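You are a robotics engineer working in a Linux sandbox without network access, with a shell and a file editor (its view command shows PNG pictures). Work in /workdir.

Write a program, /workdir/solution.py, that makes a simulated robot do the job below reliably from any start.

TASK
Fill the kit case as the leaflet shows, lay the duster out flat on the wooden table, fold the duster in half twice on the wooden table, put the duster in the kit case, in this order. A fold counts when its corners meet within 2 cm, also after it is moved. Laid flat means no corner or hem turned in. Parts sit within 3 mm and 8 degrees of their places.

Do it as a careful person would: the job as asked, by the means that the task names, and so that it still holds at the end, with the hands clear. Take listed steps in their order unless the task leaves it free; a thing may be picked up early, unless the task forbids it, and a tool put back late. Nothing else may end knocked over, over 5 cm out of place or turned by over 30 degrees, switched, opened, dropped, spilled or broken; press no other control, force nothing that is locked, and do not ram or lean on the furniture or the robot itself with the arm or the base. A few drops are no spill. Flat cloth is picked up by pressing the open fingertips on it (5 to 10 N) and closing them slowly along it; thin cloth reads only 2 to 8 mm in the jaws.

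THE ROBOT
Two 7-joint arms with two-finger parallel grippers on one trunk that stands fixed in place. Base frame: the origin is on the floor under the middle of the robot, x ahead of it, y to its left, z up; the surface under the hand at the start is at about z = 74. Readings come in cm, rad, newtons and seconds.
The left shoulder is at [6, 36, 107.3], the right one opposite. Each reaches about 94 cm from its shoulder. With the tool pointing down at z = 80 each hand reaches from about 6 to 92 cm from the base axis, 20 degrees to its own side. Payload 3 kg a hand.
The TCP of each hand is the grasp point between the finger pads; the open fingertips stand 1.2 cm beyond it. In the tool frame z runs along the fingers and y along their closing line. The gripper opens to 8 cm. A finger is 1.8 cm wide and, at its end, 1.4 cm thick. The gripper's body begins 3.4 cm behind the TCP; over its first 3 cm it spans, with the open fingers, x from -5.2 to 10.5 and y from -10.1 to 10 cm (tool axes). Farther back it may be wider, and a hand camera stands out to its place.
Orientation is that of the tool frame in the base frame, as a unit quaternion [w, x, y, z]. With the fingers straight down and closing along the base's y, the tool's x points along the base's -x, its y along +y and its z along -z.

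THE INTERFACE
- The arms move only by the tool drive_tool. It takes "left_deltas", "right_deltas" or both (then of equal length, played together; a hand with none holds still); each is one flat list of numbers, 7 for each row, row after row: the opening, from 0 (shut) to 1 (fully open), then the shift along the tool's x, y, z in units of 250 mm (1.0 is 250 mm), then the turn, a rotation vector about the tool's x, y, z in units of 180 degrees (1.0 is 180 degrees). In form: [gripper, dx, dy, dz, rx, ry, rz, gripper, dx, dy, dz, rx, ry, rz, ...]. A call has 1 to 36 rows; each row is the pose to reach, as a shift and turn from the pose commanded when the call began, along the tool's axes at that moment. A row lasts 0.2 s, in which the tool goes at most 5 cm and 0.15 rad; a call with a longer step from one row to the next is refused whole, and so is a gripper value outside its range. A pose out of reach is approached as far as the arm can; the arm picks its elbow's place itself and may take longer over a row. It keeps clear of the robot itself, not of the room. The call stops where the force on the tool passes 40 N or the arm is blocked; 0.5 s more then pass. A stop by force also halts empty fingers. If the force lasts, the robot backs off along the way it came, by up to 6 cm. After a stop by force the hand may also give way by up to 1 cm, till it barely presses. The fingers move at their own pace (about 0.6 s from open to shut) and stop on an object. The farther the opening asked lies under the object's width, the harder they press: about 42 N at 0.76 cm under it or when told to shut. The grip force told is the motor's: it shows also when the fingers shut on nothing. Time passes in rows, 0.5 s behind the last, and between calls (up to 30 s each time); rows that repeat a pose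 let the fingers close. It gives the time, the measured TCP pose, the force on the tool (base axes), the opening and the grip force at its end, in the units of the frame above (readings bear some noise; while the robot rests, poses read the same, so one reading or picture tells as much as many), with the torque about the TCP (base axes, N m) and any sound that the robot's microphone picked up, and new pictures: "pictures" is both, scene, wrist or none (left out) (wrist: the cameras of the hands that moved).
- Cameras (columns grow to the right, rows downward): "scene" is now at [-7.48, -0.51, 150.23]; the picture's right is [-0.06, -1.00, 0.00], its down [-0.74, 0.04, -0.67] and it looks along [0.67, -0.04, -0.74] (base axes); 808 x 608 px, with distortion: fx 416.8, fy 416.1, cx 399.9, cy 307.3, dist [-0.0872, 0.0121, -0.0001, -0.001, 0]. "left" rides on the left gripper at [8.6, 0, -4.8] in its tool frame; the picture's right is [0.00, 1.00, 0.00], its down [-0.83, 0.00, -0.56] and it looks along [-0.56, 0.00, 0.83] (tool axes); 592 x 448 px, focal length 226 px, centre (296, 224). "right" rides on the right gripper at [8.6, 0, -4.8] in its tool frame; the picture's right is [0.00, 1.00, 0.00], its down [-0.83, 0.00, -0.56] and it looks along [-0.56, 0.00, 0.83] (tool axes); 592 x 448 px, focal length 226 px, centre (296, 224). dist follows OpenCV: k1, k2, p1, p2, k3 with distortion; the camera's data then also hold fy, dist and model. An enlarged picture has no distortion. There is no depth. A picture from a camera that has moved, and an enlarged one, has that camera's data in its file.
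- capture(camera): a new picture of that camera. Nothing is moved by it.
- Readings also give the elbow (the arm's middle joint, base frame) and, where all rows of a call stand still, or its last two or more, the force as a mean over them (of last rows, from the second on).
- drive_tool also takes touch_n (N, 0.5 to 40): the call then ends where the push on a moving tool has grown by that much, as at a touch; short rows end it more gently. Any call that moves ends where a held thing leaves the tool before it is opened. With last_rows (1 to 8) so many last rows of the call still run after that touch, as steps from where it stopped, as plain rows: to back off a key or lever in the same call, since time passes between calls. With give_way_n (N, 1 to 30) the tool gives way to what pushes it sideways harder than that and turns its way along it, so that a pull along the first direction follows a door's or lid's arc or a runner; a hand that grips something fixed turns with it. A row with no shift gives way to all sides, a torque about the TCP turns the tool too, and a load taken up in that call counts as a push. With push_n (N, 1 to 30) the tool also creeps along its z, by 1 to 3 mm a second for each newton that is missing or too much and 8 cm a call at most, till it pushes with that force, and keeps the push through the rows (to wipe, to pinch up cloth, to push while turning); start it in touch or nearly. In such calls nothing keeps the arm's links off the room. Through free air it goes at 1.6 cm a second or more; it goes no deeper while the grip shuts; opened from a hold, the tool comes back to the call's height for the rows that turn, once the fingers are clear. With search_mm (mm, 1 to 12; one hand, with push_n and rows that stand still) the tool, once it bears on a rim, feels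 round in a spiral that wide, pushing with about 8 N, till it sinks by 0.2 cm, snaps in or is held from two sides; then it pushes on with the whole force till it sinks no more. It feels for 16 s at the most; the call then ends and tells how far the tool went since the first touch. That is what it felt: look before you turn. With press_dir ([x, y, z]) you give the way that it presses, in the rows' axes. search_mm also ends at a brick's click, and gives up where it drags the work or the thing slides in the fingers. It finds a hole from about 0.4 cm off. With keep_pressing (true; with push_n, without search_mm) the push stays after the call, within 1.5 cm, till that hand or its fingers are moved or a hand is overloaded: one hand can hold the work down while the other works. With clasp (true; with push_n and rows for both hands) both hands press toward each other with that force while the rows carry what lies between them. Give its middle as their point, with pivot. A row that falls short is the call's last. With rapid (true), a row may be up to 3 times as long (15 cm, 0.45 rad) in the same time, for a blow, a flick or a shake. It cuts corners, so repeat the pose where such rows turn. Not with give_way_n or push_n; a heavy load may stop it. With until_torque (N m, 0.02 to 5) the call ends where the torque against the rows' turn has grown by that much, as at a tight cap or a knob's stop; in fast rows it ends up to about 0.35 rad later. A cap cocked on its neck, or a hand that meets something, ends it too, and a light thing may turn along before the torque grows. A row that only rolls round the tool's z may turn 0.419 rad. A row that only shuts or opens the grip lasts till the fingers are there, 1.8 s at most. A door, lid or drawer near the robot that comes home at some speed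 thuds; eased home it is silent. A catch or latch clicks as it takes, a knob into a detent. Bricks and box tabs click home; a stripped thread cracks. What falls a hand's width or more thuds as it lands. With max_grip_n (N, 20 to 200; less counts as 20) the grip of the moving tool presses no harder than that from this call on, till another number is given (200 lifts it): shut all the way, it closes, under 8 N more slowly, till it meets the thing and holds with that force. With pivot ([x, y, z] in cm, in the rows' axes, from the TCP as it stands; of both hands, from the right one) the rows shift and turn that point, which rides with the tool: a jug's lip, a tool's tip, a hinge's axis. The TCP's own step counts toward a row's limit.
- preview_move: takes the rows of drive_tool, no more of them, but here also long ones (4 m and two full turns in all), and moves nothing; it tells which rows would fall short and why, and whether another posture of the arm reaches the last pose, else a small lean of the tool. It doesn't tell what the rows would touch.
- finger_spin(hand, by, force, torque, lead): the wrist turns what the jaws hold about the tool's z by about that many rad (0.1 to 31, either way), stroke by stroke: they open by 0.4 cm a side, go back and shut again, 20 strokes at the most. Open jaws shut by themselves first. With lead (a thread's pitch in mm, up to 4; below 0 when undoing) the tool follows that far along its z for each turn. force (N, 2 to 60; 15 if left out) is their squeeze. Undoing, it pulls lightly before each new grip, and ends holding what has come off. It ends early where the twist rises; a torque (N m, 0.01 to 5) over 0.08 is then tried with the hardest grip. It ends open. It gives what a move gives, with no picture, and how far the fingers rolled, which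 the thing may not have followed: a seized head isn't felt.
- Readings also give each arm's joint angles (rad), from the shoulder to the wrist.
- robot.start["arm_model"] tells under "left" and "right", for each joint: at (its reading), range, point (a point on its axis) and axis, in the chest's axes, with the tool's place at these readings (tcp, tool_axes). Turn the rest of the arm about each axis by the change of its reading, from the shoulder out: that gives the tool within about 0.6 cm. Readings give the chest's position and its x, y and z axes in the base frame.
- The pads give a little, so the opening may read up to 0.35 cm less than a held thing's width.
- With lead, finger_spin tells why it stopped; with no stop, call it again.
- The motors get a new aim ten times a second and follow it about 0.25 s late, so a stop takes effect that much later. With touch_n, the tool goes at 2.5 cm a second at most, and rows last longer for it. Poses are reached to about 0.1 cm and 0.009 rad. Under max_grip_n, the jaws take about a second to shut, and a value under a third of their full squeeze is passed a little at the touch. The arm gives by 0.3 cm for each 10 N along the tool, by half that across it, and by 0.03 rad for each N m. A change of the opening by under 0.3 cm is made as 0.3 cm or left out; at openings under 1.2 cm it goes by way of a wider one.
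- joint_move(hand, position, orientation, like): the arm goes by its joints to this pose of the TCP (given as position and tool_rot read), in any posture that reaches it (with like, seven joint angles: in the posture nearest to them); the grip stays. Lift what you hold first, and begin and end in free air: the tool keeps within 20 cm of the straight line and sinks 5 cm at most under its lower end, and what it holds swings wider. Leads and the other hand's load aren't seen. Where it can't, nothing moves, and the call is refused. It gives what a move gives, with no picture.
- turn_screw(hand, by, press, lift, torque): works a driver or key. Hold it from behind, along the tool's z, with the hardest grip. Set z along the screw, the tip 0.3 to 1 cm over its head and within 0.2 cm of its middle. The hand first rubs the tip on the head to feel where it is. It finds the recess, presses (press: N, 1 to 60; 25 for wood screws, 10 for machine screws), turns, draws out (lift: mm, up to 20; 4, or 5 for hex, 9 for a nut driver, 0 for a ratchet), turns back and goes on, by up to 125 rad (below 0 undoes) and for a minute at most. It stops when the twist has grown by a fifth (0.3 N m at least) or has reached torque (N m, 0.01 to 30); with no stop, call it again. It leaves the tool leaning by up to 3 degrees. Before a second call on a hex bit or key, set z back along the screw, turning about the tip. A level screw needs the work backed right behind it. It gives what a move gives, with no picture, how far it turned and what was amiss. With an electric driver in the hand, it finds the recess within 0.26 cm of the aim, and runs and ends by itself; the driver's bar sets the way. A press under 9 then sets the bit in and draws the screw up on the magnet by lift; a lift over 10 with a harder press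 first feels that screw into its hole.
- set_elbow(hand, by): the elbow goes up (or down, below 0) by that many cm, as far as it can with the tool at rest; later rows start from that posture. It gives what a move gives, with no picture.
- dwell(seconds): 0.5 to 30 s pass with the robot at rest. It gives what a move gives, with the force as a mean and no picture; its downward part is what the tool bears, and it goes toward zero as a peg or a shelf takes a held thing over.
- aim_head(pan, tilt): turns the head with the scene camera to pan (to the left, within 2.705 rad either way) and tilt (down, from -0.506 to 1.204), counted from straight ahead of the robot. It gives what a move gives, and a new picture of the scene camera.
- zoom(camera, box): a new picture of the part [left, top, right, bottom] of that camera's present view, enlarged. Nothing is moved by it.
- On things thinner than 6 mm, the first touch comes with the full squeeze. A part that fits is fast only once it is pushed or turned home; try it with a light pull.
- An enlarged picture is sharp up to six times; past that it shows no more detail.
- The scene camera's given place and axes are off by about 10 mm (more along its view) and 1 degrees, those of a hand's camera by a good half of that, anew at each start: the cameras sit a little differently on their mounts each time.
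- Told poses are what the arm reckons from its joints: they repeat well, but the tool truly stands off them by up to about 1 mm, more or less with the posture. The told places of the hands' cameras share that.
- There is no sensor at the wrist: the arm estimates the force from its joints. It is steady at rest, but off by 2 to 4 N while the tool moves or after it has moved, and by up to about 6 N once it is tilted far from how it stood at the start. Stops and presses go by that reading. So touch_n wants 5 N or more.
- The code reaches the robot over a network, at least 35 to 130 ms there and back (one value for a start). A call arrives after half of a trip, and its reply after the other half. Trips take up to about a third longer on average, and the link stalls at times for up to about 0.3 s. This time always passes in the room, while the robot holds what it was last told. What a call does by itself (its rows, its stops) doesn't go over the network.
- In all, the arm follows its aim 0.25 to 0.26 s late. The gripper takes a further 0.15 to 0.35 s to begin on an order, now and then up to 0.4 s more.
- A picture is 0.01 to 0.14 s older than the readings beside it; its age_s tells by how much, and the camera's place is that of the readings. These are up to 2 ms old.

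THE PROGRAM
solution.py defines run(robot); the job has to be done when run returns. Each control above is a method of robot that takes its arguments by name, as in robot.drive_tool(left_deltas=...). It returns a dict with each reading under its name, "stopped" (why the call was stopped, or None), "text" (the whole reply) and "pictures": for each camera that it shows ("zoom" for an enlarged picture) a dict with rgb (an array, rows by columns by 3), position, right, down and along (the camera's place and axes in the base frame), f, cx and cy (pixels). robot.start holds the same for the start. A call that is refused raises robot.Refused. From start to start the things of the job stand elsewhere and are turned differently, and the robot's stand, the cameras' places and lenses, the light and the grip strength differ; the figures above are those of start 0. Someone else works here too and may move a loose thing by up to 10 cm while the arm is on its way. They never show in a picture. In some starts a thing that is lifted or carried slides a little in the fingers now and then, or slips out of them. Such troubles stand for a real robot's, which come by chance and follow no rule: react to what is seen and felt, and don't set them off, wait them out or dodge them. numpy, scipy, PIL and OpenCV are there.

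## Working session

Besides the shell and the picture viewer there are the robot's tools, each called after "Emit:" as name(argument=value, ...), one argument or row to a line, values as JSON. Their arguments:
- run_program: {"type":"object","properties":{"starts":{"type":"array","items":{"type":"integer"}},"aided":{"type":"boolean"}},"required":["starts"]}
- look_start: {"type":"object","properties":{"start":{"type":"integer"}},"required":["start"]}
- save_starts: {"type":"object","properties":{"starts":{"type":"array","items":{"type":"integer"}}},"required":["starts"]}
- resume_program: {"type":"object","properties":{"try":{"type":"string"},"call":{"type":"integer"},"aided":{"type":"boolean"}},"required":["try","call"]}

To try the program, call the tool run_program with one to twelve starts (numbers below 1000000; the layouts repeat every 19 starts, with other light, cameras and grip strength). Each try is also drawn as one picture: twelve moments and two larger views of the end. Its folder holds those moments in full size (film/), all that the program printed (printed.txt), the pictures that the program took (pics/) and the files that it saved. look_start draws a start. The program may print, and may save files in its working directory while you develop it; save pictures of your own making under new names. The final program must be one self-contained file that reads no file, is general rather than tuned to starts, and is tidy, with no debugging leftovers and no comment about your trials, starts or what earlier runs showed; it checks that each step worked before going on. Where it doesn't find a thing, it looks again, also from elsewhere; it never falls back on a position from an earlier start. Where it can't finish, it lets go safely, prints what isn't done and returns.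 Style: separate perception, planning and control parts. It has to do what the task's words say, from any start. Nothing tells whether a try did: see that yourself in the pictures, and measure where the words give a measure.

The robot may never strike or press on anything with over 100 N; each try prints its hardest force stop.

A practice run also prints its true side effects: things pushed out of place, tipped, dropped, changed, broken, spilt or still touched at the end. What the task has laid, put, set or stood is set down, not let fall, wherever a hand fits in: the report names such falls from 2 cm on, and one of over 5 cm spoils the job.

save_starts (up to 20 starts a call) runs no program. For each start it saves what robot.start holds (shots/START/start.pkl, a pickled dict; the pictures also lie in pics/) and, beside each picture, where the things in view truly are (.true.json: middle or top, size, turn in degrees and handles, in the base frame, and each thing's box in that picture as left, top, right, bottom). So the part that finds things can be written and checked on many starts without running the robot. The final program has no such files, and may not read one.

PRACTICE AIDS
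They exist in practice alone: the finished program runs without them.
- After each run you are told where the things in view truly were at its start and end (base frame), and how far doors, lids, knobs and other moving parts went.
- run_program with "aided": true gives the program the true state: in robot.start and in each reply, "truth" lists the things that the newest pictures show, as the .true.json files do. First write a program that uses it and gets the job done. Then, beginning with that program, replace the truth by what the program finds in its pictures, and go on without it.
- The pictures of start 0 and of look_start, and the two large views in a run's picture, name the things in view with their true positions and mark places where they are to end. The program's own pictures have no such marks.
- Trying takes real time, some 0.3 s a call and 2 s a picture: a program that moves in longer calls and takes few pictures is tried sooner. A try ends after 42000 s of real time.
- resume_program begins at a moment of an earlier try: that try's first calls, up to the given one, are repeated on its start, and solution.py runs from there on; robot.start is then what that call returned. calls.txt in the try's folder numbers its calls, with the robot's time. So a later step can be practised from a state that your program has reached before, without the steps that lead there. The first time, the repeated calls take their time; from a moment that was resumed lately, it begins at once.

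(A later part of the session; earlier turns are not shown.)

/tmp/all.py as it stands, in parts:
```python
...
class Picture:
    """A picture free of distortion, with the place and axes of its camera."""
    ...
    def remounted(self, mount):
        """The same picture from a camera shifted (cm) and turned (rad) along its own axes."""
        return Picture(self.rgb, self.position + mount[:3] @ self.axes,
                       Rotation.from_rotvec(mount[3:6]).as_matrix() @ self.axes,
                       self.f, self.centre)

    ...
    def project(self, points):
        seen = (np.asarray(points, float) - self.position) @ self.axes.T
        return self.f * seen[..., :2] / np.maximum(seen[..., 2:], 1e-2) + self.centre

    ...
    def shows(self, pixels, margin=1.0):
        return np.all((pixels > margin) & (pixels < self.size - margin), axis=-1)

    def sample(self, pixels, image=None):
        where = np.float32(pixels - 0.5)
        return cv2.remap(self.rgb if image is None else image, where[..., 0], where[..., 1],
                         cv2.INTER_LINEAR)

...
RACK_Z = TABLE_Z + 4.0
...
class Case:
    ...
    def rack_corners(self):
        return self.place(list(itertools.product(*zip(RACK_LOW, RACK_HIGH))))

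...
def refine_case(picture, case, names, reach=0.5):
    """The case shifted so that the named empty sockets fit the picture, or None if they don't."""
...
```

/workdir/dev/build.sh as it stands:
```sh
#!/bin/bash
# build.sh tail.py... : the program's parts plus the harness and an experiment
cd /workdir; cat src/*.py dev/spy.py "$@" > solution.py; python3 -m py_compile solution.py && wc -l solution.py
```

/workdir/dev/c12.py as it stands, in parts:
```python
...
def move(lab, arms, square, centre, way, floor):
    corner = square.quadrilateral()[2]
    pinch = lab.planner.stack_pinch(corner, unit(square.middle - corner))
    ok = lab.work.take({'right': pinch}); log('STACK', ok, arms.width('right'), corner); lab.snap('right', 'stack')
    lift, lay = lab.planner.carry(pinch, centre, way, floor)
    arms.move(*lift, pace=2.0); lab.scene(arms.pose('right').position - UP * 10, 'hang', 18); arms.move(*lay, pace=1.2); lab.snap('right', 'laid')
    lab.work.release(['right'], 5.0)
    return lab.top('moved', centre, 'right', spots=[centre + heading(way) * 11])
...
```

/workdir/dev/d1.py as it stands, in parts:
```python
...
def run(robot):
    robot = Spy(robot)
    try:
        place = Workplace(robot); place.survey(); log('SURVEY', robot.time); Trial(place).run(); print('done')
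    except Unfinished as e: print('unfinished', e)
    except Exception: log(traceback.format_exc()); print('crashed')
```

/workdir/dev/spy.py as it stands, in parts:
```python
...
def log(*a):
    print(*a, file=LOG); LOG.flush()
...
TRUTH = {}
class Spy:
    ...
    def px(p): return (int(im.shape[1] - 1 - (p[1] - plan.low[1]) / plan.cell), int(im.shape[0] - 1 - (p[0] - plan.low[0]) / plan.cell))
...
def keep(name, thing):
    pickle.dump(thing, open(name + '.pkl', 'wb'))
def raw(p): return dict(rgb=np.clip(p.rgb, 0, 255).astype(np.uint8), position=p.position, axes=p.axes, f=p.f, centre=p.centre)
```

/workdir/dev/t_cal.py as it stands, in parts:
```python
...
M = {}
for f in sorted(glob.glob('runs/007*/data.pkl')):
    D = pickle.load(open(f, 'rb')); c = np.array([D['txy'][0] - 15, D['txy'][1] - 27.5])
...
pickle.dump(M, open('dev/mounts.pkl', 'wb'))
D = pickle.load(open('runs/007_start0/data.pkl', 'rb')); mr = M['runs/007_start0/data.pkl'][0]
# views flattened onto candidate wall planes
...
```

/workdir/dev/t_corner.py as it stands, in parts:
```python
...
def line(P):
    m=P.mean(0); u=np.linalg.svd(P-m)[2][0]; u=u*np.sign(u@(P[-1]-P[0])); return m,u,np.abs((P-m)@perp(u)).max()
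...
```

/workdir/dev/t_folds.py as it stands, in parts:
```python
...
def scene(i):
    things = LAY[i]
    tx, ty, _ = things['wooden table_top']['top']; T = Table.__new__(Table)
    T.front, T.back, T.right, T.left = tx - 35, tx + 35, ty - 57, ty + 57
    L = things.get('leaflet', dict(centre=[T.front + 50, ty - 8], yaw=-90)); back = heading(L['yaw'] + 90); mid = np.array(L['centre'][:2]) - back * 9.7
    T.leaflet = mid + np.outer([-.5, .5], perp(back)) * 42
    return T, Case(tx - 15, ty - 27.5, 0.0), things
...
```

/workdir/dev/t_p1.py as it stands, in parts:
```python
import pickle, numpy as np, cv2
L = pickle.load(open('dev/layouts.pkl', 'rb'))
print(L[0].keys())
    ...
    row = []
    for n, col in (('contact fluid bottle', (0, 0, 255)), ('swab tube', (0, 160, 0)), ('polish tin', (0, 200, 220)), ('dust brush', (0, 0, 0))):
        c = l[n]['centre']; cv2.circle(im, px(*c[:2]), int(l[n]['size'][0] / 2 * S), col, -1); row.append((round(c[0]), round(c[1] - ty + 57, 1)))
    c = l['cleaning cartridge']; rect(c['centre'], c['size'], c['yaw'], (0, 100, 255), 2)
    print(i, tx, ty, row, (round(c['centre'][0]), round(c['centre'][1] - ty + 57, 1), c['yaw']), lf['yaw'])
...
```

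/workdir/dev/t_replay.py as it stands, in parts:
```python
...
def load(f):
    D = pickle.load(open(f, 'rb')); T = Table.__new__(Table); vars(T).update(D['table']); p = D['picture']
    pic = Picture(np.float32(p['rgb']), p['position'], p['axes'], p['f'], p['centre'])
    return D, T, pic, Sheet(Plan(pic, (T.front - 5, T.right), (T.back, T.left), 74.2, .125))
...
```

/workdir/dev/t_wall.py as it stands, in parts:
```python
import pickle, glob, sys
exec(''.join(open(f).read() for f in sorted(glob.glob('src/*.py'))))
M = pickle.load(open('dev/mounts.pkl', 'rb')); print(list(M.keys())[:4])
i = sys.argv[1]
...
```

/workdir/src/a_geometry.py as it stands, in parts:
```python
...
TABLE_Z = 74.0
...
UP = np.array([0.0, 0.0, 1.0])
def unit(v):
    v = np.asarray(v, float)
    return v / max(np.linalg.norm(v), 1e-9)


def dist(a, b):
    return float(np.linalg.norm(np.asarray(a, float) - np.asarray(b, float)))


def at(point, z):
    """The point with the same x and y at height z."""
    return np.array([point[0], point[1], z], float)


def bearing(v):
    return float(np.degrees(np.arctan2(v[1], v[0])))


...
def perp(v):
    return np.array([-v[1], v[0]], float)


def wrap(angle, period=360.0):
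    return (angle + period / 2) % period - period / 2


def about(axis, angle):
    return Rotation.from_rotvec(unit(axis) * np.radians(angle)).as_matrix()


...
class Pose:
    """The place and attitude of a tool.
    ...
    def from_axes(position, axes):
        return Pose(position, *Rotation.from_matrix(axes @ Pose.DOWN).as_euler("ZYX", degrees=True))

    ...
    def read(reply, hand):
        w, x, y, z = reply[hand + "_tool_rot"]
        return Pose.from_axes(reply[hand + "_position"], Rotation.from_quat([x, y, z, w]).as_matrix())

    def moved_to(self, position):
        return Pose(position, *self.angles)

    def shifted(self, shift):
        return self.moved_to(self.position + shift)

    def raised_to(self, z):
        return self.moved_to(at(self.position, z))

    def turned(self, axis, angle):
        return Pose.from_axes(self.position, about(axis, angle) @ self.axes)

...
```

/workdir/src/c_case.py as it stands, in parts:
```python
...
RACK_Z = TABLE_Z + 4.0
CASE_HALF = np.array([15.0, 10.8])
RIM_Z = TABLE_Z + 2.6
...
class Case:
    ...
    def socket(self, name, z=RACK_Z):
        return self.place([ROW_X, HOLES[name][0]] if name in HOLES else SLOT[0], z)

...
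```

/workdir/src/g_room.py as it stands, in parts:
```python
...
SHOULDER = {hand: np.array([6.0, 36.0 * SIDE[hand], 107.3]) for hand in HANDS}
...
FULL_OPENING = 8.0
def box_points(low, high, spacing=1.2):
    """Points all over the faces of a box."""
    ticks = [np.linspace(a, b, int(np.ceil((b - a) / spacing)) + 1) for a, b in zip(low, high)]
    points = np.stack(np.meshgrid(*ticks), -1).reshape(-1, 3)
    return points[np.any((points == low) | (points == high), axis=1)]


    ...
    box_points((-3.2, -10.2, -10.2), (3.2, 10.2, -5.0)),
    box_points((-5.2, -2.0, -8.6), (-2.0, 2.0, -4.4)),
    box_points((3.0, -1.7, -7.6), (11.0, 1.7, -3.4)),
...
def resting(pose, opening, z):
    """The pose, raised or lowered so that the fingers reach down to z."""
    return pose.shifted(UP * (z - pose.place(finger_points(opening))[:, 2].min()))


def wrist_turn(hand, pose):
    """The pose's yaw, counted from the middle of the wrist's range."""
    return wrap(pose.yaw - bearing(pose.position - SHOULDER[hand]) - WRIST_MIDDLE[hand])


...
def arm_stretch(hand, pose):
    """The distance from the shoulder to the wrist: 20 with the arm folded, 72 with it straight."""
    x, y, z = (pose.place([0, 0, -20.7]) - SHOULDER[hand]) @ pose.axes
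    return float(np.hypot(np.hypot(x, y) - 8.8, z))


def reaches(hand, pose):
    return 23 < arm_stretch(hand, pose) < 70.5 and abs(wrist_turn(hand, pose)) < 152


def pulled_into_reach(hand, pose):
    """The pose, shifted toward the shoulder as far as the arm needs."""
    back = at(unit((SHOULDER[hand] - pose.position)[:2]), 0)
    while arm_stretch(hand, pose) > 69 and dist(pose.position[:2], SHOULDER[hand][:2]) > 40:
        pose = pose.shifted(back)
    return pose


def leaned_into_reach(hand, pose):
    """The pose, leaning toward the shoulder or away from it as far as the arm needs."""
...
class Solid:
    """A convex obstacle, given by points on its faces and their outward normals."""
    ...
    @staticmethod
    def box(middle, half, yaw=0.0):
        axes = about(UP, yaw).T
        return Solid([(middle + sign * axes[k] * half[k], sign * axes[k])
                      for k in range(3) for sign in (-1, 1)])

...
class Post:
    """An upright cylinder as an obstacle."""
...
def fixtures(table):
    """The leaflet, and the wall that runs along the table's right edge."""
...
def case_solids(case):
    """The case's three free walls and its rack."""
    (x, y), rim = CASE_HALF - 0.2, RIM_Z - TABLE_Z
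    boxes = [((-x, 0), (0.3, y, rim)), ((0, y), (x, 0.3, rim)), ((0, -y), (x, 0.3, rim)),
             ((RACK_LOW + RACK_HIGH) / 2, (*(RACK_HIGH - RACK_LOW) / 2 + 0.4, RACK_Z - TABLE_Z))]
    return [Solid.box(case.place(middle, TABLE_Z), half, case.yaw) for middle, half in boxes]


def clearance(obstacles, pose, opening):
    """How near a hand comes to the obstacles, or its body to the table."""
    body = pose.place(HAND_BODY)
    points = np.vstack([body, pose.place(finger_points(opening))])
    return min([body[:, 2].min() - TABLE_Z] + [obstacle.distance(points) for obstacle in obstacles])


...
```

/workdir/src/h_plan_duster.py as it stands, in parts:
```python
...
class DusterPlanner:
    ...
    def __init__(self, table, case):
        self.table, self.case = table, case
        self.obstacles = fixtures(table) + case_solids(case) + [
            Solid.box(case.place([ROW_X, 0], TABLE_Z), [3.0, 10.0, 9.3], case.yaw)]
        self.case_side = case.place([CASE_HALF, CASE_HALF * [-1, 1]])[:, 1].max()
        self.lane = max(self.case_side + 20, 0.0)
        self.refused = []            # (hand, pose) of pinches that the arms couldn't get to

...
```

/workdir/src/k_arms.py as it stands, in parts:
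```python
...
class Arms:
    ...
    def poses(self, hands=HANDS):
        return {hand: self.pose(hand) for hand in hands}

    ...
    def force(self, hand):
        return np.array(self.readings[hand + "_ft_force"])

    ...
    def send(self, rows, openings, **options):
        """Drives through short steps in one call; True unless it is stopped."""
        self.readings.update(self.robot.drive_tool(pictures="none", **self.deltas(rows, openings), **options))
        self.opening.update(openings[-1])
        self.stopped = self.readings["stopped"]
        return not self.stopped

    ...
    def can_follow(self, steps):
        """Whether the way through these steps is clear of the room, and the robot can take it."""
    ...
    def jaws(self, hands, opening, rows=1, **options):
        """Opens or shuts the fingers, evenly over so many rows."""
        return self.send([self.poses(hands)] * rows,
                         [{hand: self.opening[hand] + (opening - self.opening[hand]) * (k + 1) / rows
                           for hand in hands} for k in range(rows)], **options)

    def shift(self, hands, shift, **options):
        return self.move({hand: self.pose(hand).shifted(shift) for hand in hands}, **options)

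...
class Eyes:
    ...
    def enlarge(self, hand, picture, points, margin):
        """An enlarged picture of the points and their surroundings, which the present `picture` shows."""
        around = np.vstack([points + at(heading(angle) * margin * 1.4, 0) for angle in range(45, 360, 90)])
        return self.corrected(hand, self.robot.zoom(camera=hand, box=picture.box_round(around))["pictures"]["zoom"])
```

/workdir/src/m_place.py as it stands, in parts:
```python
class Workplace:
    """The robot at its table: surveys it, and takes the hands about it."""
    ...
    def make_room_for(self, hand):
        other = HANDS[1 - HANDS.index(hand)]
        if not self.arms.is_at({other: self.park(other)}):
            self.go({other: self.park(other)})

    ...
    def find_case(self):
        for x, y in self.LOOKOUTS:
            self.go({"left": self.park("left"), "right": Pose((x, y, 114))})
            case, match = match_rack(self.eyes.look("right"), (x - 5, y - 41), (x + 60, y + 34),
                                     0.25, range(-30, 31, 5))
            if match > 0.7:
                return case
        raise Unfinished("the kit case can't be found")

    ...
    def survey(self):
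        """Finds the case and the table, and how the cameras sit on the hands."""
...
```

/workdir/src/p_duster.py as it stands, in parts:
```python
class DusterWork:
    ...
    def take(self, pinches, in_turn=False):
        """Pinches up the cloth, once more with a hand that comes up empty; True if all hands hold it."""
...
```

View /workdir/v/a.png

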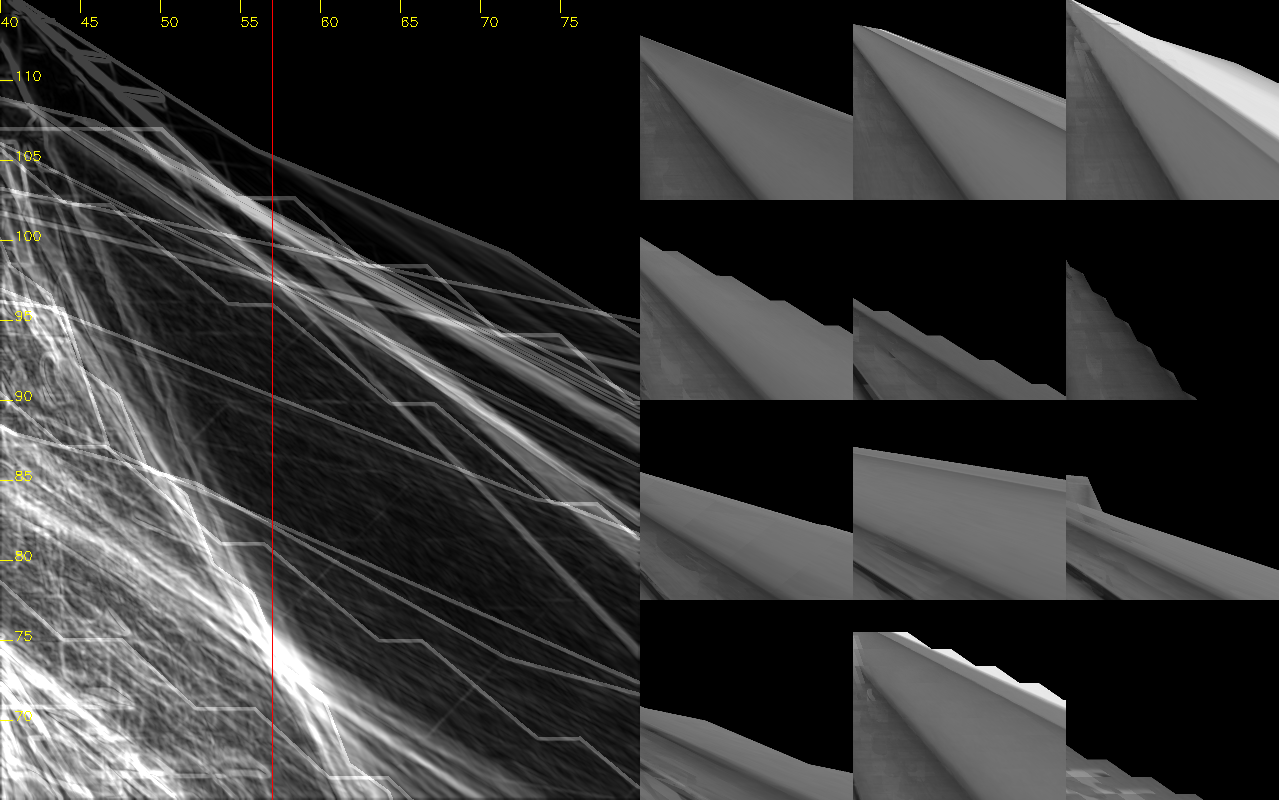

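```bash
cd /workdir && cat > dev/t_prof.py <<'EOF'
import pickle, glob, sys
exec(''.join(open(f).read() for f in sorted(glob.glob('src/*.py'))))
M = pickle.load(open('dev/mounts.pkl', 'rb')); print(M['runs/007_start0/data.pkl'])
L = pickle.load(open('dev/layouts.pkl', 'rb'))
names = ['contact fluid bottle', 'swab tube', 'polish tin', 'dust brush', 'cleaning cartridge']
cands = {n: [] for n in names}
for f in sorted(glob.glob('runs/007*/data.pkl')):
    D = pickle.load(open(f, 'rb')); i = int(f.split('start')[1].split('/')[0])
    m = M[f]; m = m['r'] if isinstance(m, dict) else m[0]
    for v in ('p0', 'p1', 'p2', 'r1', 'r2', 'r3'):
        pic = Picture.read(D[v]).remounted(np.array(m)[:6])
        for n in names:
            c = np.array(L[i][n]['centre']); px = pic.project([at(c, 74), at(c, 83)])
            if pic.shows(px, 15).all() and px[:, 1].max() < 290: cands[n].append((-dist(*px), len(cands[n]), pic, c))
rows = []
for k in range(2):
  tiles = []
  for n in names:
    _, _, pic, c = sorted(cands[n], key=lambda a: a[:2])[k]
    side = at(perp(unit((c - pic.position)[:2])), 0); S = 40
    U, Z = np.meshgrid(np.arange(-3.5 * S, 3.5 * S) / S, 10.5 - np.arange(12.5 * S) / S)
    im = np.uint8(np.clip(pic.sample(pic.project(at(c, 74) + U[..., None] * side + Z[..., None] * UP)) * 1.3, 0, 255))[..., ::-1].copy()
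    for z in range(0, 10): cv2.line(im, (0, int((10.5 - z) * S)), (15, int((10.5 - z) * S)), (255, 255, 0)); cv2.putText(im, str(z), (16, int((10.5 - z) * S)), 0, .4, (255, 255, 0))
    d = pic.position - at(c, 78); cv2.putText(im, f'el {np.degrees(np.arctan2(d[2], np.hypot(*d[:2]))):.0f}', (100, 15), 0, .5, (255, 255, 0)); tiles.append(im)
  rows.append(np.hstack(tiles))
cv2.imwrite('v/a.png', np.vstack(rows))
EOF
python3 dev/t_prof.py
```

```text
(array([ 0.56728172,  0.37905849,  0.08740636,  0.00920185,  0.00680513,
       -0.00662312]), array([ 1.50223166e-01,  3.25754945e-01, -5.88198569e-01, -3.31144505e-03,
       -3.50887963e-04, -2.64918821e-03]), array([ 54.89752362, -34.04209376]))
```

View /workdir/v/a.png

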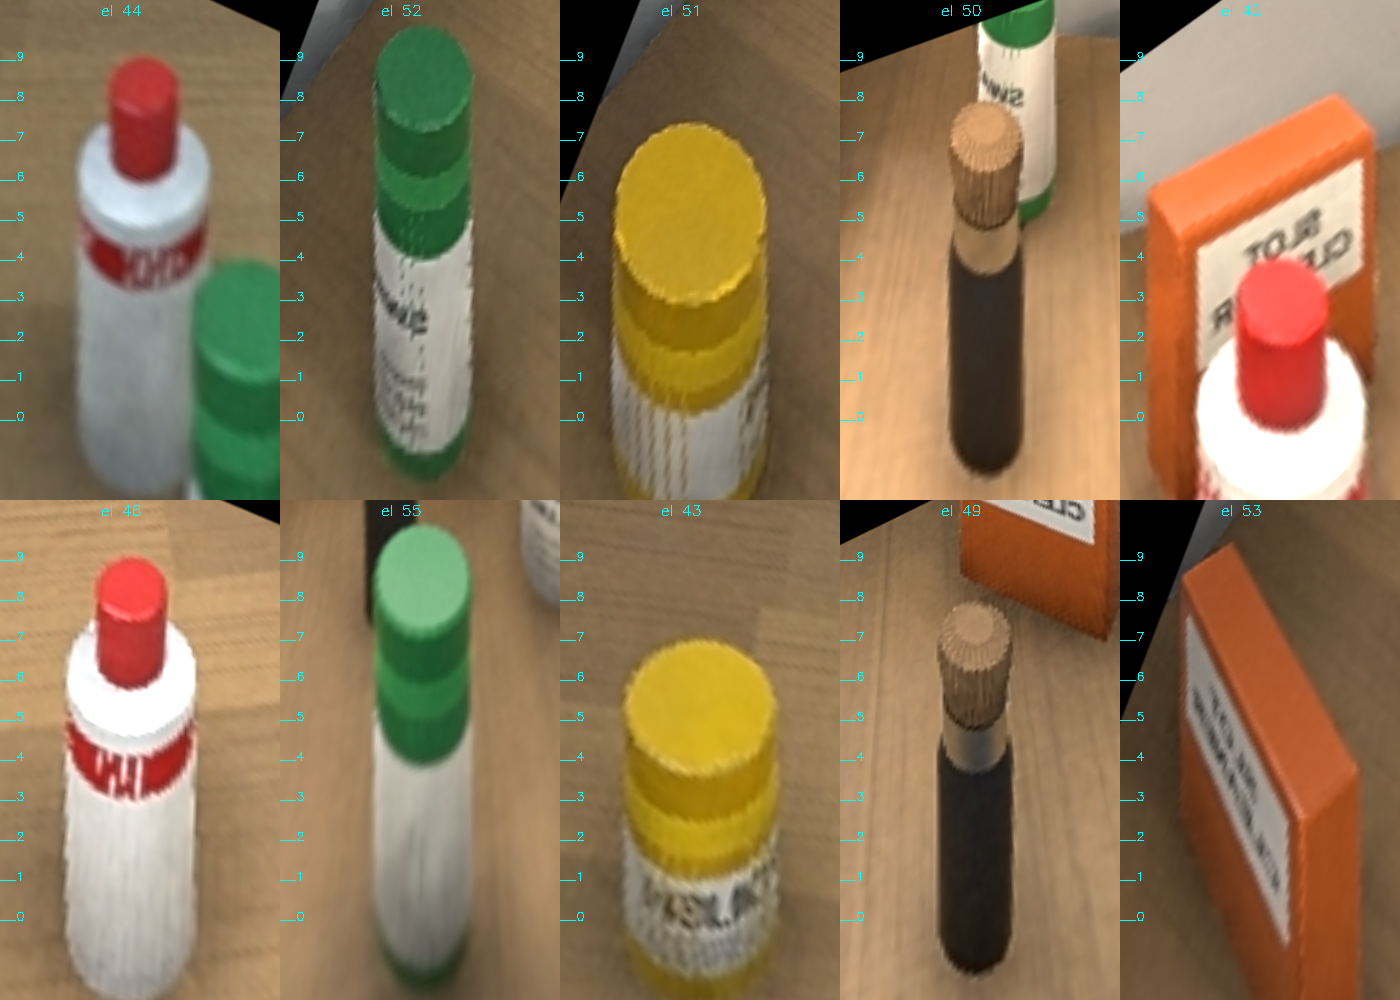

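```bash
cd /workdir && cat > dev/t_p2.py <<'EOF'
import pickle, glob, sys
exec(''.join(open(f).read() for f in sorted(glob.glob('src/*.py'))))
D = pickle.load(open('runs/007_start0/data.pkl', 'rb'))
print([ (k, type(D[k]), list(D[k].keys()) if isinstance(D[k], dict) else len(D[k])) for k in ('hand0',)])
ims = []
for k in ('hand0', 'hand1', 'hand2'):
    d = D[k][0] if isinstance(D[k], (tuple, list)) else D[k]
    ims.append(d['rgb'][..., ::-1] if 'rgb' in d else None)
cv2.imwrite('v/a.png', np.hstack(ims))
EOF
python3 dev/t_p2.py; grep -n "hand0\|hand%\|hand{" dev/e6.py
```

```text
[('hand0', <class 'dict'>, ['position', 'right', 'down', 'along', 'f', 'cx', 'cy', 'age_s', 'rgb', 'state'])]
31:            keep(f'hand{k}', robot.zoom(camera='right', box=[176, 130, 416, 310]), 'zoom')
```

View /workdir/v/a.png

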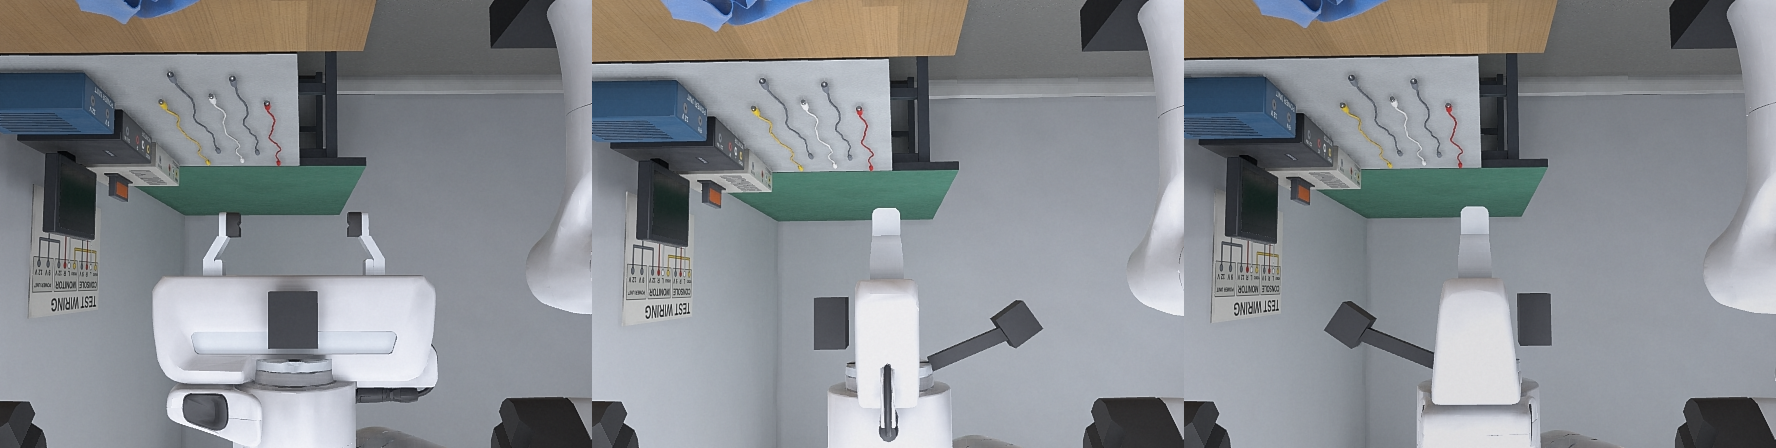

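```bash
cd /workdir
cat > src/f_parts.py <<'EOF'


class Kind:
    """A part of the kit: half its width each way, its height, and the heights at which it is taken."""

    def __init__(self, name, half, height, grips):
        self.name, self.half, self.height, self.grips = name, np.array(half), height, grips
        self.round = half[0] == half[1]


KINDS = [Kind("bottle", (1.55, 1.55), 8.6, (5.8, 6.2)),
         Kind("tube", (1.2, 1.2), 8.6, (6.0, 7.4)),
         Kind("tin", (1.85, 1.85), 5.6, (4.6, 5.0)),
         Kind("brush", (0.95, 0.95), 7.6, (4.8, 5.2)),
         Kind("cartridge", (2.9, 0.85), 6.6, (4.8, 5.7))]


class Part:
    """A part, with the place of its foot and its axes; the last of them runs from its foot to its top."""

    def __init__(self, kind, foot, axes):
        self.kind, self.foot, self.axes = kind, np.array(foot, float), axes
        self.tilt = float(np.degrees(np.arccos(np.clip(axes[2, 2], -1, 1))))

    def place(self, local):
        return self.foot + np.asarray(local, float) @ self.axes.T

    def corners(self):
        (x, y), height = self.kind.half, self.kind.height
        return self.place(list(itertools.product((-x, x), (-y, y), (0, height))))

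    def width(self, way):
        return 2 * self.kind.half[0] if self.kind.round else float(np.ptp(self.corners() @ way))

    def carried(self, before, after):
        """The part after the hand that holds it has gone from one pose to another."""
        turn = after.axes @ before.axes.T
        return Part(self.kind, after.position + turn @ (self.foot - before.position), turn @ self.axes)

    def bring(self, pose, goal):
        """The pose to which the hand that holds the part must go to bring it to `goal`."""
        turn = goal.axes @ self.axes.T
        return Pose.from_axes(goal.foot + turn @ (pose.position - self.foot), turn @ pose.axes)
EOF
cat > src/i_plan_kit.py <<'EOF'


def part_solid(part):
    if part.kind.round and part.tilt < 10:
        return Post(part.foot, part.kind.half[0], part.foot[2] + part.kind.height)
    return Solid.box(part.place([0, 0, part.kind.height / 2]), [*part.kind.half, part.kind.height / 2], part.axes)


class Transfer:
    """A plan to take a part with the hand at `grasp`, and to bring it to `goal`."""
    MARGIN = 1.8                     # how much wider than the part the fingers come down on it

    def __init__(self, part, grasp, goal, in_socket):
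        self.part, self.grasp, self.goal, self.in_socket = part, grasp, goal, in_socket
        self.width = part.width(grasp.axes[:, 1])
        self.opening = min(self.width + self.MARGIN, FULL_OPENING)


class KitPlanner:
    """Works out how the right hand takes a part and brings it to its socket."""
    PITCHES = (0, -8, -15, -22, 10, 20, 32)
    ROOMY = 1.6                      # more clearance than this is of no further use

    def __init__(self, table, case, parts):
        self.table, self.case, self.parts = table, case, parts

    def obstacles(self, kind=None):
        return fixtures(self.table) + case_solids(self.case) + [
            part_solid(part) for part in self.parts if part.kind is not kind]

    def cost(self, obstacles, pose, opening):
        """How awkward a pose is; infinite if the hand doesn't fit."""
        if not (reaches("right", pose) and reaches("right", pose.shifted(UP * 9))):
            return np.inf
        room = min(clearance(obstacles, pose, opening), self.ROOMY)
        return np.inf if room < 0.25 else (3 * (self.ROOMY - room) ** 2 + (wrist_turn("right", pose) / 150) ** 4
                                           + max(arm_stretch("right", pose) - 66, 0) / 3)

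    def grasp_choices(self, part):
        """For each way of holding the part, (cost, pose) of the grasps that give it."""
        kind, yaw = part.kind, bearing(part.axes[:, 0])
        for pitch, height in itertools.product(self.PITCHES, kind.grips):
            site, cost = part.place([0, 0, height]), abs(pitch) / 25 + (height - kind.grips[0]) / 3
            lean = np.radians(pitch)
            if part.tilt > 45:
                for way in (part.axes[:, 2], -part.axes[:, 2]):
                    pose = Pose(site, bearing(way), pitch)
                    yield [(cost, pose.raised_to(max(site[2], resting(pose, 0.0, TABLE_Z + 0.2).position[2])))]
            elif (kind.height - height) * np.cos(lean) + 0.8 * abs(np.sin(lean)) > 3.05:
                continue
            elif kind.round:
                yield [(cost, Pose(site, turn, pitch)) for turn in range(0, 360, 15)]
            else:
                for (more, skew), flip in itertools.product(((0, 90), (0.5, 0), (2, 72), (2, 108)), (0, 180)):
                    yield [(cost + more, Pose(site, yaw + skew + flip, pitch))]

    def best_transfer(self, part, spots, in_socket):
        """The least awkward transfer that stands the part on one of the spots, or None."""
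        obstacles, rated = self.obstacles(part.kind), []
        yaws = self.case.yaw + np.arange(0, 360, 30 if part.kind.round else 180)
        goals = [Part(part.kind, spot, about(UP, yaw)) for spot in spots for yaw in yaws]
        for grasps in self.grasp_choices(part):
            first, grasp = min(((cost + self.cost(obstacles, pose, Transfer(part, pose, None, False).opening), pose)
                                for cost, pose in grasps), key=lambda choice: choice[0])
            for goal in goals if first < np.inf else ():
                plan, put = Transfer(part, grasp, goal, in_socket), part.bring(grasp, goal)
                swing = abs(wrist_turn("right", put) - wrist_turn("right", grasp))
                rated.append((first + self.cost(obstacles, put, plan.width + 0.8) + swing / 400, plan))
        return min(rated, key=lambda choice: choice[0], default=(np.inf, None))

    def transfer(self, part):
        """The plan that brings the part to its socket, or else to a free spot where it is easier to take."""
        cost, plan = self.best_transfer(part, [self.case.socket(part.kind.name, SOCKET_Z)], True)
        if cost > 5:
            spots = [self.case.place([x, CASE_HALF[1] + y], TABLE_Z) for x, y in ((0, 9), (-7, 9), (0, 14))]
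            other_cost, other = self.best_transfer(part, spots, False)
            if other_cost + 3 < cost:
                cost, plan = other_cost, other
        return plan if cost < np.inf else None
EOF
python3 - <<'EOF'
import re
s = open('src/g_room.py').read()
s = s.replace('''    def box(middle, half, yaw=0.0):
        axes = about(UP, yaw).T
        return Solid([(middle + sign * axes[k] * half[k], sign * axes[k])''', '''    def box(middle, half, axes):
        return Solid([(middle + sign * axes[:, k] * half[k], sign * axes[:, k])''')
s = s.replace("half, case.yaw) for middle, half in boxes]", "half, about(UP, case.yaw)) for middle, half in boxes]")
s = s.replace("    box_points((-5.2, -2.0, -8.6)", "    box_points((-2.6, -10.2, -15.0), (2.6, 10.2, -10.2), 2.4),\n    box_points((-5.2, -2.0, -8.6)")
open('src/g_room.py', 'w').write(s)
s = open('src/h_plan_duster.py').read()
s = s.replace("[3.0, 10.0, 9.3], case.yaw)]", "[3.0, 10.0, 10.0], about(UP, case.yaw))]")
open('src/h_plan_duster.py', 'w').write(s)
s = open('src/c_case.py').read()
s = s.replace("CASE_HALF = np", "SOCKET_Z = TABLE_Z + 1.0\nCASE_HALF = np", 1)
open('src/c_case.py', 'w').write(s)
EOF
cat > dev/t_kit.py <<'EOF'
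exec(open('dev/t_folds.py').read().split("if __name__")[0])
NAMES = dict(bottle='contact fluid bottle', tube='swab tube', tin='polish tin', brush='dust brush', cartridge='cleaning cartridge')
def true_parts(things): return [Part(k, at(things[NAMES[k.name]]['centre'], 74), about(UP, things[NAMES[k.name]]['yaw'])) for k in KINDS]
if __name__ == '__main__':
  for i in map(int, sys.argv[1:]) if sys.argv[1:] else range(19):
    T, case, things = scene(i); parts = true_parts(things); out = []; t = time.time()
    for k in range(5):
        for _ in range(2):
            P = KitPlanner(T, case, parts); plan = P.transfer(parts[k])
            if not plan: out.append(KINDS[k].name + ' NONE'); break
            put = plan.part.bring(plan.grasp, plan.goal); ob = P.obstacles(KINDS[k])
            out.append(f"{KINDS[k].name[:3]}{'' if plan.in_socket else '*'} {wrap(plan.grasp.yaw):.0f}>{wrap(put.yaw):.0f} p{plan.grasp.angles[1]:.0f} h{plan.grasp.position[2] - 74:.1f} w{plan.width:.1f} c{clearance(ob, plan.grasp, plan.opening):.1f}/{clearance(ob, put, plan.width + .8):.1f}")
            parts[k] = plan.goal
            if plan.in_socket: break
    print(i, ' | '.join(out), round(time.time() - t))
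EOF
python3 dev/t_kit.py
```

```text
0 bot -90>-27 p0 h5.8 w3.1 c1.4/1.6 | tub 30>88 p0 h7.4 w2.4 c2.3/2.0 | tin -75>98 p0 h5.0 w3.7 c1.7/0.8 | bru -60>86 p0 h5.2 w1.9 c2.5/1.0 | car 101>72 p0 h5.7 w6.0 c2.5/1.5 1
1 bot 60>87 p0 h5.8 w3.1 c1.6/1.6 | tub -90>100 p-15 h7.4 w2.4 c1.4/1.4 | tin -90>75 p0 h5.0 w3.7 c1.3/0.8 | bru 45>67 p0 h5.2 w1.9 c1.8/1.0 | car -102>90 p0 h5.7 w5.8 c1.3/1.5 1
2 bot -45>-3 p0 h5.8 w3.1 c2.0/1.6 | tub -75>82 p0 h7.4 w2.4 c1.9/1.8 | tin 30>87 p0 h5.0 w3.7 c4.5/0.8 | bru -90>85 p0 h5.2 w1.9 c1.9/1.0 | car -78>72 p-22 h5.7 w6.0 c1.0/1.3 2
3 bot -75>-15 p0 h6.2 w3.1 c1.0/2.0 | tub 30>75 p0 h7.4 w2.4 c2.3/1.6 | tin NONE | bru -75>-43 p0 h5.2 w1.9 c2.0/1.0 | car -103>108 p-15 h5.7 w6.0 c1.3/1.3 1
4 bot -75>-19 p0 h6.2 w3.1 c1.5/2.0 | tub -60>97 p0 h7.4 w2.4 c2.5/1.8 | tin -90>82 p0 h5.0 w3.7 c1.9/0.8 | bru 15>75 p0 h5.2 w1.9 c1.6/1.0 | car* -99>-0 p0 h4.8 w1.7 c2.9/5.1 | car 90>90 p0 h5.7 w5.8 c6.5/1.5 2
5 bot -90>-29 p-22 h6.2 w3.1 c0.3/1.8 | tub 45>86 p0 h7.4 w2.4 c1.8/1.9 | tin -45>79 p-8 h5.0 w3.7 c1.4/0.7 | bru -75>86 p0 h5.2 w1.9 c3.4/1.0 | car* -70>0 p-8 h4.8 w1.7 c1.2/4.5 | car 90>90 p0 h5.7 w5.8 c5.1/1.5 2
6 bot -105>-15 p-22 h6.2 w3.1 c0.6/1.8 | tub -90>87 p-15 h6.0 w2.4 c1.8/1.3 | tin -90>90 p0 h5.0 w3.7 c1.8/0.8 | bru 30>76 p0 h5.2 w1.9 c1.7/1.0 | car -29>90 p0 h5.7 w5.8 c1.1/1.5 1
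7 bot 45>49 p-22 h6.2 w3.1 c1.1/1.8 | tub 0>89 p-15 h7.4 w2.4 c1.9/1.7 | tin* -75>11 p-15 h5.0 w3.7 c1.4/4.6 | tin 75>75 p0 h5.0 w3.7 c5.8/0.8 | bru 30>85 p0 h5.2 w1.9 c1.9/1.0 | car -78>72 p-22 h5.7 w6.0 c1.1/1.3 1
8 bot -90>1 p0 h6.2 w3.1 c1.0/2.0 | tub -60>98 p0 h7.4 w2.4 c1.5/1.8 | tin 45>98 p0 h5.0 w3.7 c4.4/0.8 | bru -60>93 p0 h5.2 w1.9 c2.0/1.0 | car -5>90 p0 h5.7 w5.8 c1.4/1.5 2
9 bottle NONE | tub 45>56 p0 h6.0 w2.4 c1.7/1.8 | tin 90>97 p0 h5.0 w3.7 c1.5/0.8 | bru 75>81 p0 h5.2 w1.9 c1.8/1.0 | car* -58>0 p-15 h4.8 w1.7 c1.2/4.7 | car 90>90 p0 h5.7 w5.8 c5.1/1.5 1
10 bot -75>-8 p0 h5.8 w3.1 c1.6/1.6 | tub 30>84 p0 h7.4 w2.4 c2.2/1.8 | tin -90>98 p0 h5.0 w3.7 c1.3/0.8 | bru -90>67 p-8 h5.2 w1.9 c1.7/0.9 | car -10>90 p0 h5.7 w5.8 c1.9/1.5 1
11 bot 30>64 p0 h5.8 w3.1 c1.8/1.6 | tub 15>94 p0 h7.4 w2.4 c3.6/1.9 | tin* -90>4 p-15 h4.6 w3.7 c1.0/4.5 | tin 75>75 p0 h5.0 w3.7 c5.8/0.8 | bru 45>69 p0 h5.2 w1.9 c1.5/1.0 | car 53>90 p0 h5.7 w5.8 c3.7/1.5 2
12 bot 45>76 p0 h5.8 w3.1 c1.5/1.6 | tub 15>86 p0 h7.4 w2.4 c2.6/1.9 | tin 30>103 p0 h5.0 w3.7 c1.8/0.8 | bru -60>88 p0 h5.2 w1.9 c1.5/1.0 | car 129>90 p0 h5.7 w5.8 c1.2/1.5 2
13 bot -75>-40 p0 h5.8 w3.1 c2.9/1.6 | tub -90>81 p-22 h6.0 w2.4 c0.9/1.4 | tin -75>100 p0 h5.0 w3.7 c2.5/0.8 | bru 15>76 p0 h5.2 w1.9 c2.0/1.0 | car 104>90 p-8 h5.7 w5.8 c0.6/1.4 2
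14 bot 30>57 p-15 h6.2 w3.1 c1.5/1.8 | tub -60>93 p0 h7.4 w2.4 c2.8/1.9 | tin -75>63 p-15 h5.0 w3.7 c1.3/0.6 | bru -60>82 p0 h5.2 w1.9 c2.3/1.0 | car -90>72 p-22 h5.7 w6.0 c1.1/1.3 1
15 bot 135>130 p0 h5.8 w3.1 c1.6/1.6 | tub 45>81 p0 h7.4 w2.4 c2.2/1.7 | tin -90>75 p0 h5.0 w3.7 c1.3/0.8 | bru 30>95 p0 h5.2 w1.9 c2.0/1.0 | car -114>-90 p10 h5.7 w5.8 c3.1/1.4 2
16 bot 15>25 p-8 h6.2 w3.1 c1.4/1.9 | tub 30>80 p0 h7.4 w2.4 c3.1/1.7 | tin 45>87 p0 h5.0 w3.7 c1.9/0.8 | bru 45>88 p10 h5.2 w1.9 c1.5/0.9 | car 25>90 p0 h5.7 w5.8 c0.9/1.5 2
17 bot 30>34 p0 h5.8 w3.1 c2.6/1.6 | tub 0>73 p0 h7.4 w2.4 c2.8/1.5 | tin -90>70 p-15 h5.0 w3.7 c1.4/0.6 | bru 75>85 p0 h5.2 w1.9 c1.9/1.0 | car 87>90 p0 h5.7 w5.8 c1.2/1.5 2
18 bot -90>-2 p0 h5.8 w3.1 c0.6/1.6 | tub -60>91 p0 h7.4 w2.4 c2.9/2.0 | tin 90>88 p0 h5.0 w3.7 c2.0/0.8 | bru -90>83 p0 h5.2 w1.9 c1.7/1.0 | car* -106>0 p0 h4.8 w1.7 c1.3/4.2 | car 90>90 p0 h5.7 w5.8 c5.1/1.5 2
```

```bash
cd /workdir && python3 - <<'EOF'
s = open('src/f_parts.py').read()
s = s.replace('''    def carried(self''', '''    def turned(self, turn, pivot):
        return Part(self.kind, pivot + turn @ (self.foot - pivot), turn @ self.axes)

    def gripped(self, pose):
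        """The part as it lies along the pads when the hand has closed on it."""
        closing, axis = pose.axes[:, 1], self.axes[:, 2]
        return self.turned(about(np.cross(closing, axis), np.degrees(np.arcsin(closing @ axis))), pose.position)

    def carried(self''')
open('src/f_parts.py', 'w').write(s)
s = open('src/i_plan_kit.py').read()
s = s.replace("PITCHES = (0, -8, -15, -22, 10, 20, 32)", "PITCHES = (0, -8, -15, -22, -30, 10, 20, 32, 44)")
s = s.replace("yield [(cost, Pose(site, turn, pitch)) for turn in range(0, 360, 15)]",
 "yield [(cost + abs(roll) / 4, Pose(site, turn, pitch, roll))\n                       for turn in range(0, 360, 15) for roll in ((0, -9, 9) if far else (0,))]")
s = s.replace('''        kind, yaw = part.kind, bearing(part.axes[:, 0])
''', '''        kind, yaw = part.kind, bearing(part.axes[:, 0])
        far = dist(part.foot[:2], SHOULDER["right"][:2]) > 74
''')
s = s.replace("self.part, self.grasp, self.goal, self.in_socket = part, grasp, goal, in_socket", "self.part, self.grasp, self.goal, self.in_socket = part.gripped(grasp), grasp, goal, in_socket")
s = s.replace("plan, put = Transfer(part, grasp, goal, in_socket), part.bring(grasp, goal)", "plan = Transfer(part, grasp, goal, in_socket)\n                put = plan.part.bring(grasp, goal)")
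open('src/i_plan_kit.py', 'w').write(s)
EOF
python3 dev/t_kit.py 5 6 7 9 11 13 18
cat > dev/k1.py <<'EOF'
NAMES = dict(bottle='contact fluid bottle', tube='swab tube', tin='polish tin', brush='dust brush', cartridge='cleaning cartridge')
SHOTS = []
def true_part(k):
    t = TRUTH[NAMES[k.name]]; return Part(k, at(t['centre'], t['foot_top_z'][0]), about(UP, t['yaw']))
def shot(tag, kind, picture, arms, **more):
    SHOTS.append(dict(tag=tag, kind=kind and kind.name, picture=raw(picture), pose=(arms.pose('right').position, arms.pose('right').axes), width=arms.width('right'), truth=copy.deepcopy(TRUTH), **more))
class Kit:
    def __init__(s, place): s.place, s.arms, s.eyes = place, place.arms, place.eyes
    def hop(s, goal, opening=None):
        start = s.arms.pose('right')
        for height in (94, 104):
            up, over = (leaned_into_reach('right', pose.raised_to(max(pose.position[2], height))) for pose in (start, goal))
            leaving, coming = (pose.moved_to(s.place.case.place([-3, -4], height)) for pose in (start, goal))
            for n, way in enumerate(([], [leaving], [coming], [leaving, coming])):
                steps = [{'right': pose} for pose in (up, *way, over, goal)]
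                if s.arms.can_follow(steps): log('HOP', height, n); return s.arms.move(*steps, opening=opening)
        log('NOHOP'); return False
    def look(s, tag, kind, points, **more):
        pic = s.eyes.look('right'); shot(tag, kind, pic, s.arms, **more)
        zoomed = [s.eyes.enlarge('right', pic, p, 0.8) for p in points]
        for z in zoomed: shot(tag + '_z', kind, z, s.arms, **more)
        return zoomed
    def overview(s, kind):
        x, y = s.place.case.middle
        s.hop(pulled_into_reach('right', Pose((x + 2, y - 12, 110), 0, 5)), 8.0); s.look('over', kind, [])
    def run(s):
        arms, place = s.arms, s.place; place.make_room_for('right')
        for n, kind in enumerate(KINDS):
            for attempt in range(3):
                s.overview(kind); parts = [true_part(k) for k in KINDS]; t = TRUTH[NAMES[kind.name]]
                if t['tilt'] > 10: log('LYING', t); break
                planner = KitPlanner(place.table, place.case, parts); arms.obstacles = planner.obstacles(kind); plan = planner.transfer(parts[n])
                if not plan: log('NOPLAN', kind.name); break
                log('PLAN', kind.name, plan.grasp.angles, plan.grasp.position, plan.part.bring(plan.grasp, plan.goal).angles, plan.in_socket)
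                if not s.hop(plan.grasp.shifted(UP * 7), plan.opening): continue
                s.look('hover', kind, [parts[n].corners()])
                if dist(true_part(kind).foot, parts[n].foot) > .4: log('MOVED', true_part(kind).foot - parts[n].foot); continue
                if not (arms.move({'right': plan.grasp.shifted(UP * 3.5)}, pace=2) and arms.move({'right': plan.grasp}, pace=0.5, touch_n=8)): log('BLOCKED'); continue
                arms.jaws(['right'], 0.0, max_grip_n=25); at_grasp = arms.pose('right'); log('GRIP', kind.name, arms.width('right'), plan.width, at_grasp.position - plan.grasp.position)
                arms.shift(['right'], UP * 3, pace=1.0)
                put = plan.part.bring(at_grasp, plan.goal); rise = RACK_Z - SOCKET_Z if plan.in_socket else 0
                if not s.hop(put.shifted(UP * (rise + 4.5))): log('HOPFAIL', arms.stopped, arms.width('right')); s.look('lost', kind, []); continue
                held = plan.part.carried(at_grasp, arms.pose('right'))
                z = s.look('held', kind, [held.corners(), place.case.rack_corners()], expect=(held.foot, held.axes), case=(*place.case.middle, place.case.yaw))
                log('HELD', held.place([0, 0, kind.height / 2]), TRUTH[NAMES[kind.name]], arms.width('right'))
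                if plan.in_socket:
                    case = refine_case(z[1], place.case, [k.name for k in KINDS[n:]]); log('CASE', case and case.middle - place.case.middle, case and case.middle, TRUTH['kit case']['centre'])
                    if case: put = put.shifted(at(case.middle - place.case.middle, 0))
                low = put.shifted(UP * (rise + 0.6)); arms.move({'right': low}, pace=1.5); log('LOWERR', arms.pose('right').position - low.position)
                held = plan.part.carried(at_grasp, arms.pose('right'))
                if plan.in_socket: s.look('low', kind, [held.corners()], expect=(held.foot, held.axes), case=(*place.case.middle, place.case.yaw))
                arms.move({'right': put.shifted(UP * -0.7)}, pace=0.2, touch_n=6)
                foot = plan.part.carried(at_grasp, arms.pose('right')).foot; log('DOWN', kind.name, foot, arms.force('right'), arms.pose('right').position - put.position)
                if plan.in_socket and foot[2] > RACK_Z - 1.0:
                    now = arms.poses(['right']); arms.send([now] * 3, [{'right': 0.0}] * 3, push_n=8, search_mm=4, press_dir=(-UP @ now['right'].axes).tolist())
                    log('SEARCH', plan.part.carried(at_grasp, arms.pose('right')).foot, arms.readings['text'][:500].replace('\n', ' '))
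                arms.jaws(['right'], min(plan.width + 0.9, 8)); arms.shift(['right'], UP * 6, pace=1.5)
                s.look('after', kind, [plan.goal.corners()], case=(*place.case.middle, place.case.yaw)); log('AFTER', kind.name, plan.goal.foot, TRUTH[NAMES[kind.name]])
                if plan.in_socket: break
        s.overview(None)
def run(robot):
    robot = Spy(robot)
    try:
        place = Workplace(robot); place.survey(); log('SURVEY', robot.time); Kit(place).run(); print('done')
    except Unfinished as e: print('unfinished', e)
    except Exception: log(traceback.format_exc()); print('crashed')
    keep('shots', dict(shots=SHOTS, table=vars(place.table), case=(*place.case.middle, place.case.yaw), mount=place.eyes.mount))
EOF
dev/build.sh dev/k1.py
```

```text
5 bot -90>-29 p-30 h6.2 w3.1 c1.1/1.7 | tub 45>86 p0 h7.4 w2.4 c1.8/1.9 | tin -45>79 p-8 h5.0 w3.7 c1.4/0.7 | bru -75>86 p0 h5.2 w1.9 c3.4/1.0 | car* -70>0 p-8 h4.8 w1.7 c1.2/4.5 | car 90>90 p0 h5.7 w5.8 c5.1/1.5 3
6 bot -105>-15 p-22 h6.2 w3.1 c0.6/1.8 | tub -90>87 p-15 h6.0 w2.4 c1.8/1.3 | tin -90>90 p0 h5.0 w3.7 c1.8/0.8 | bru 30>76 p0 h5.2 w1.9 c1.7/1.0 | car -29>90 p0 h5.7 w5.8 c1.1/1.5 3
7 bot 45>49 p-22 h6.2 w3.1 c1.1/1.8 | tub 0>89 p-15 h7.4 w2.4 c1.9/1.7 | tin* 120>146 p44 h4.6 w3.7 c1.4/4.2 | tin 75>75 p0 h5.0 w3.7 c5.8/0.8 | bru 30>85 p0 h5.2 w1.9 c1.9/1.0 | car -78>72 p-30 h5.7 w6.0 c1.9/1.2 4
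9 bot -105>-18 p-22 h6.2 w3.1 c1.5/1.7 | tub 30>101 p0 h7.4 w2.4 c1.9/1.7 | tin 90>97 p0 h5.0 w3.7 c1.5/0.8 | bru 75>81 p0 h5.2 w1.9 c1.8/1.0 | car* -58>0 p-15 h4.8 w1.7 c1.2/4.7 | car 90>90 p0 h5.7 w5.8 c5.1/1.5 4
11 bot 30>64 p0 h5.8 w3.1 c1.8/1.6 | tub 15>94 p0 h7.4 w2.4 c3.6/1.9 | tin* -90>4 p-15 h4.6 w3.7 c1.0/4.5 | tin 75>75 p0 h5.0 w3.7 c5.8/0.8 | bru 45>69 p0 h5.2 w1.9 c1.5/1.0 | car 53>90 p0 h5.7 w5.8 c3.7/1.5 3
13 bot -75>-40 p0 h5.8 w3.1 c2.9/1.6 | tub -75>96 p-30 h7.4 w2.4 c1.6/1.4 | tin -75>100 p0 h5.0 w3.7 c2.5/0.8 | bru 15>76 p0 h5.2 w1.9 c2.0/1.0 | car 104>90 p-8 h5.7 w5.8 c0.6/1.4 2
18 bot -90>-2 p0 h5.8 w3.1 c0.6/1.6 | tub -60>91 p0 h7.4 w2.4 c2.9/2.0 | tin 90>88 p0 h5.0 w3.7 c2.0/0.8 | bru -90>83 p0 h5.2 w1.9 c1.7/1.0 | car* -106>0 p0 h4.8 w1.7 c1.3/4.2 | car 90>90 p0 h5.7 w5.8 c5.1/1.5 2
1779 solution.py
```

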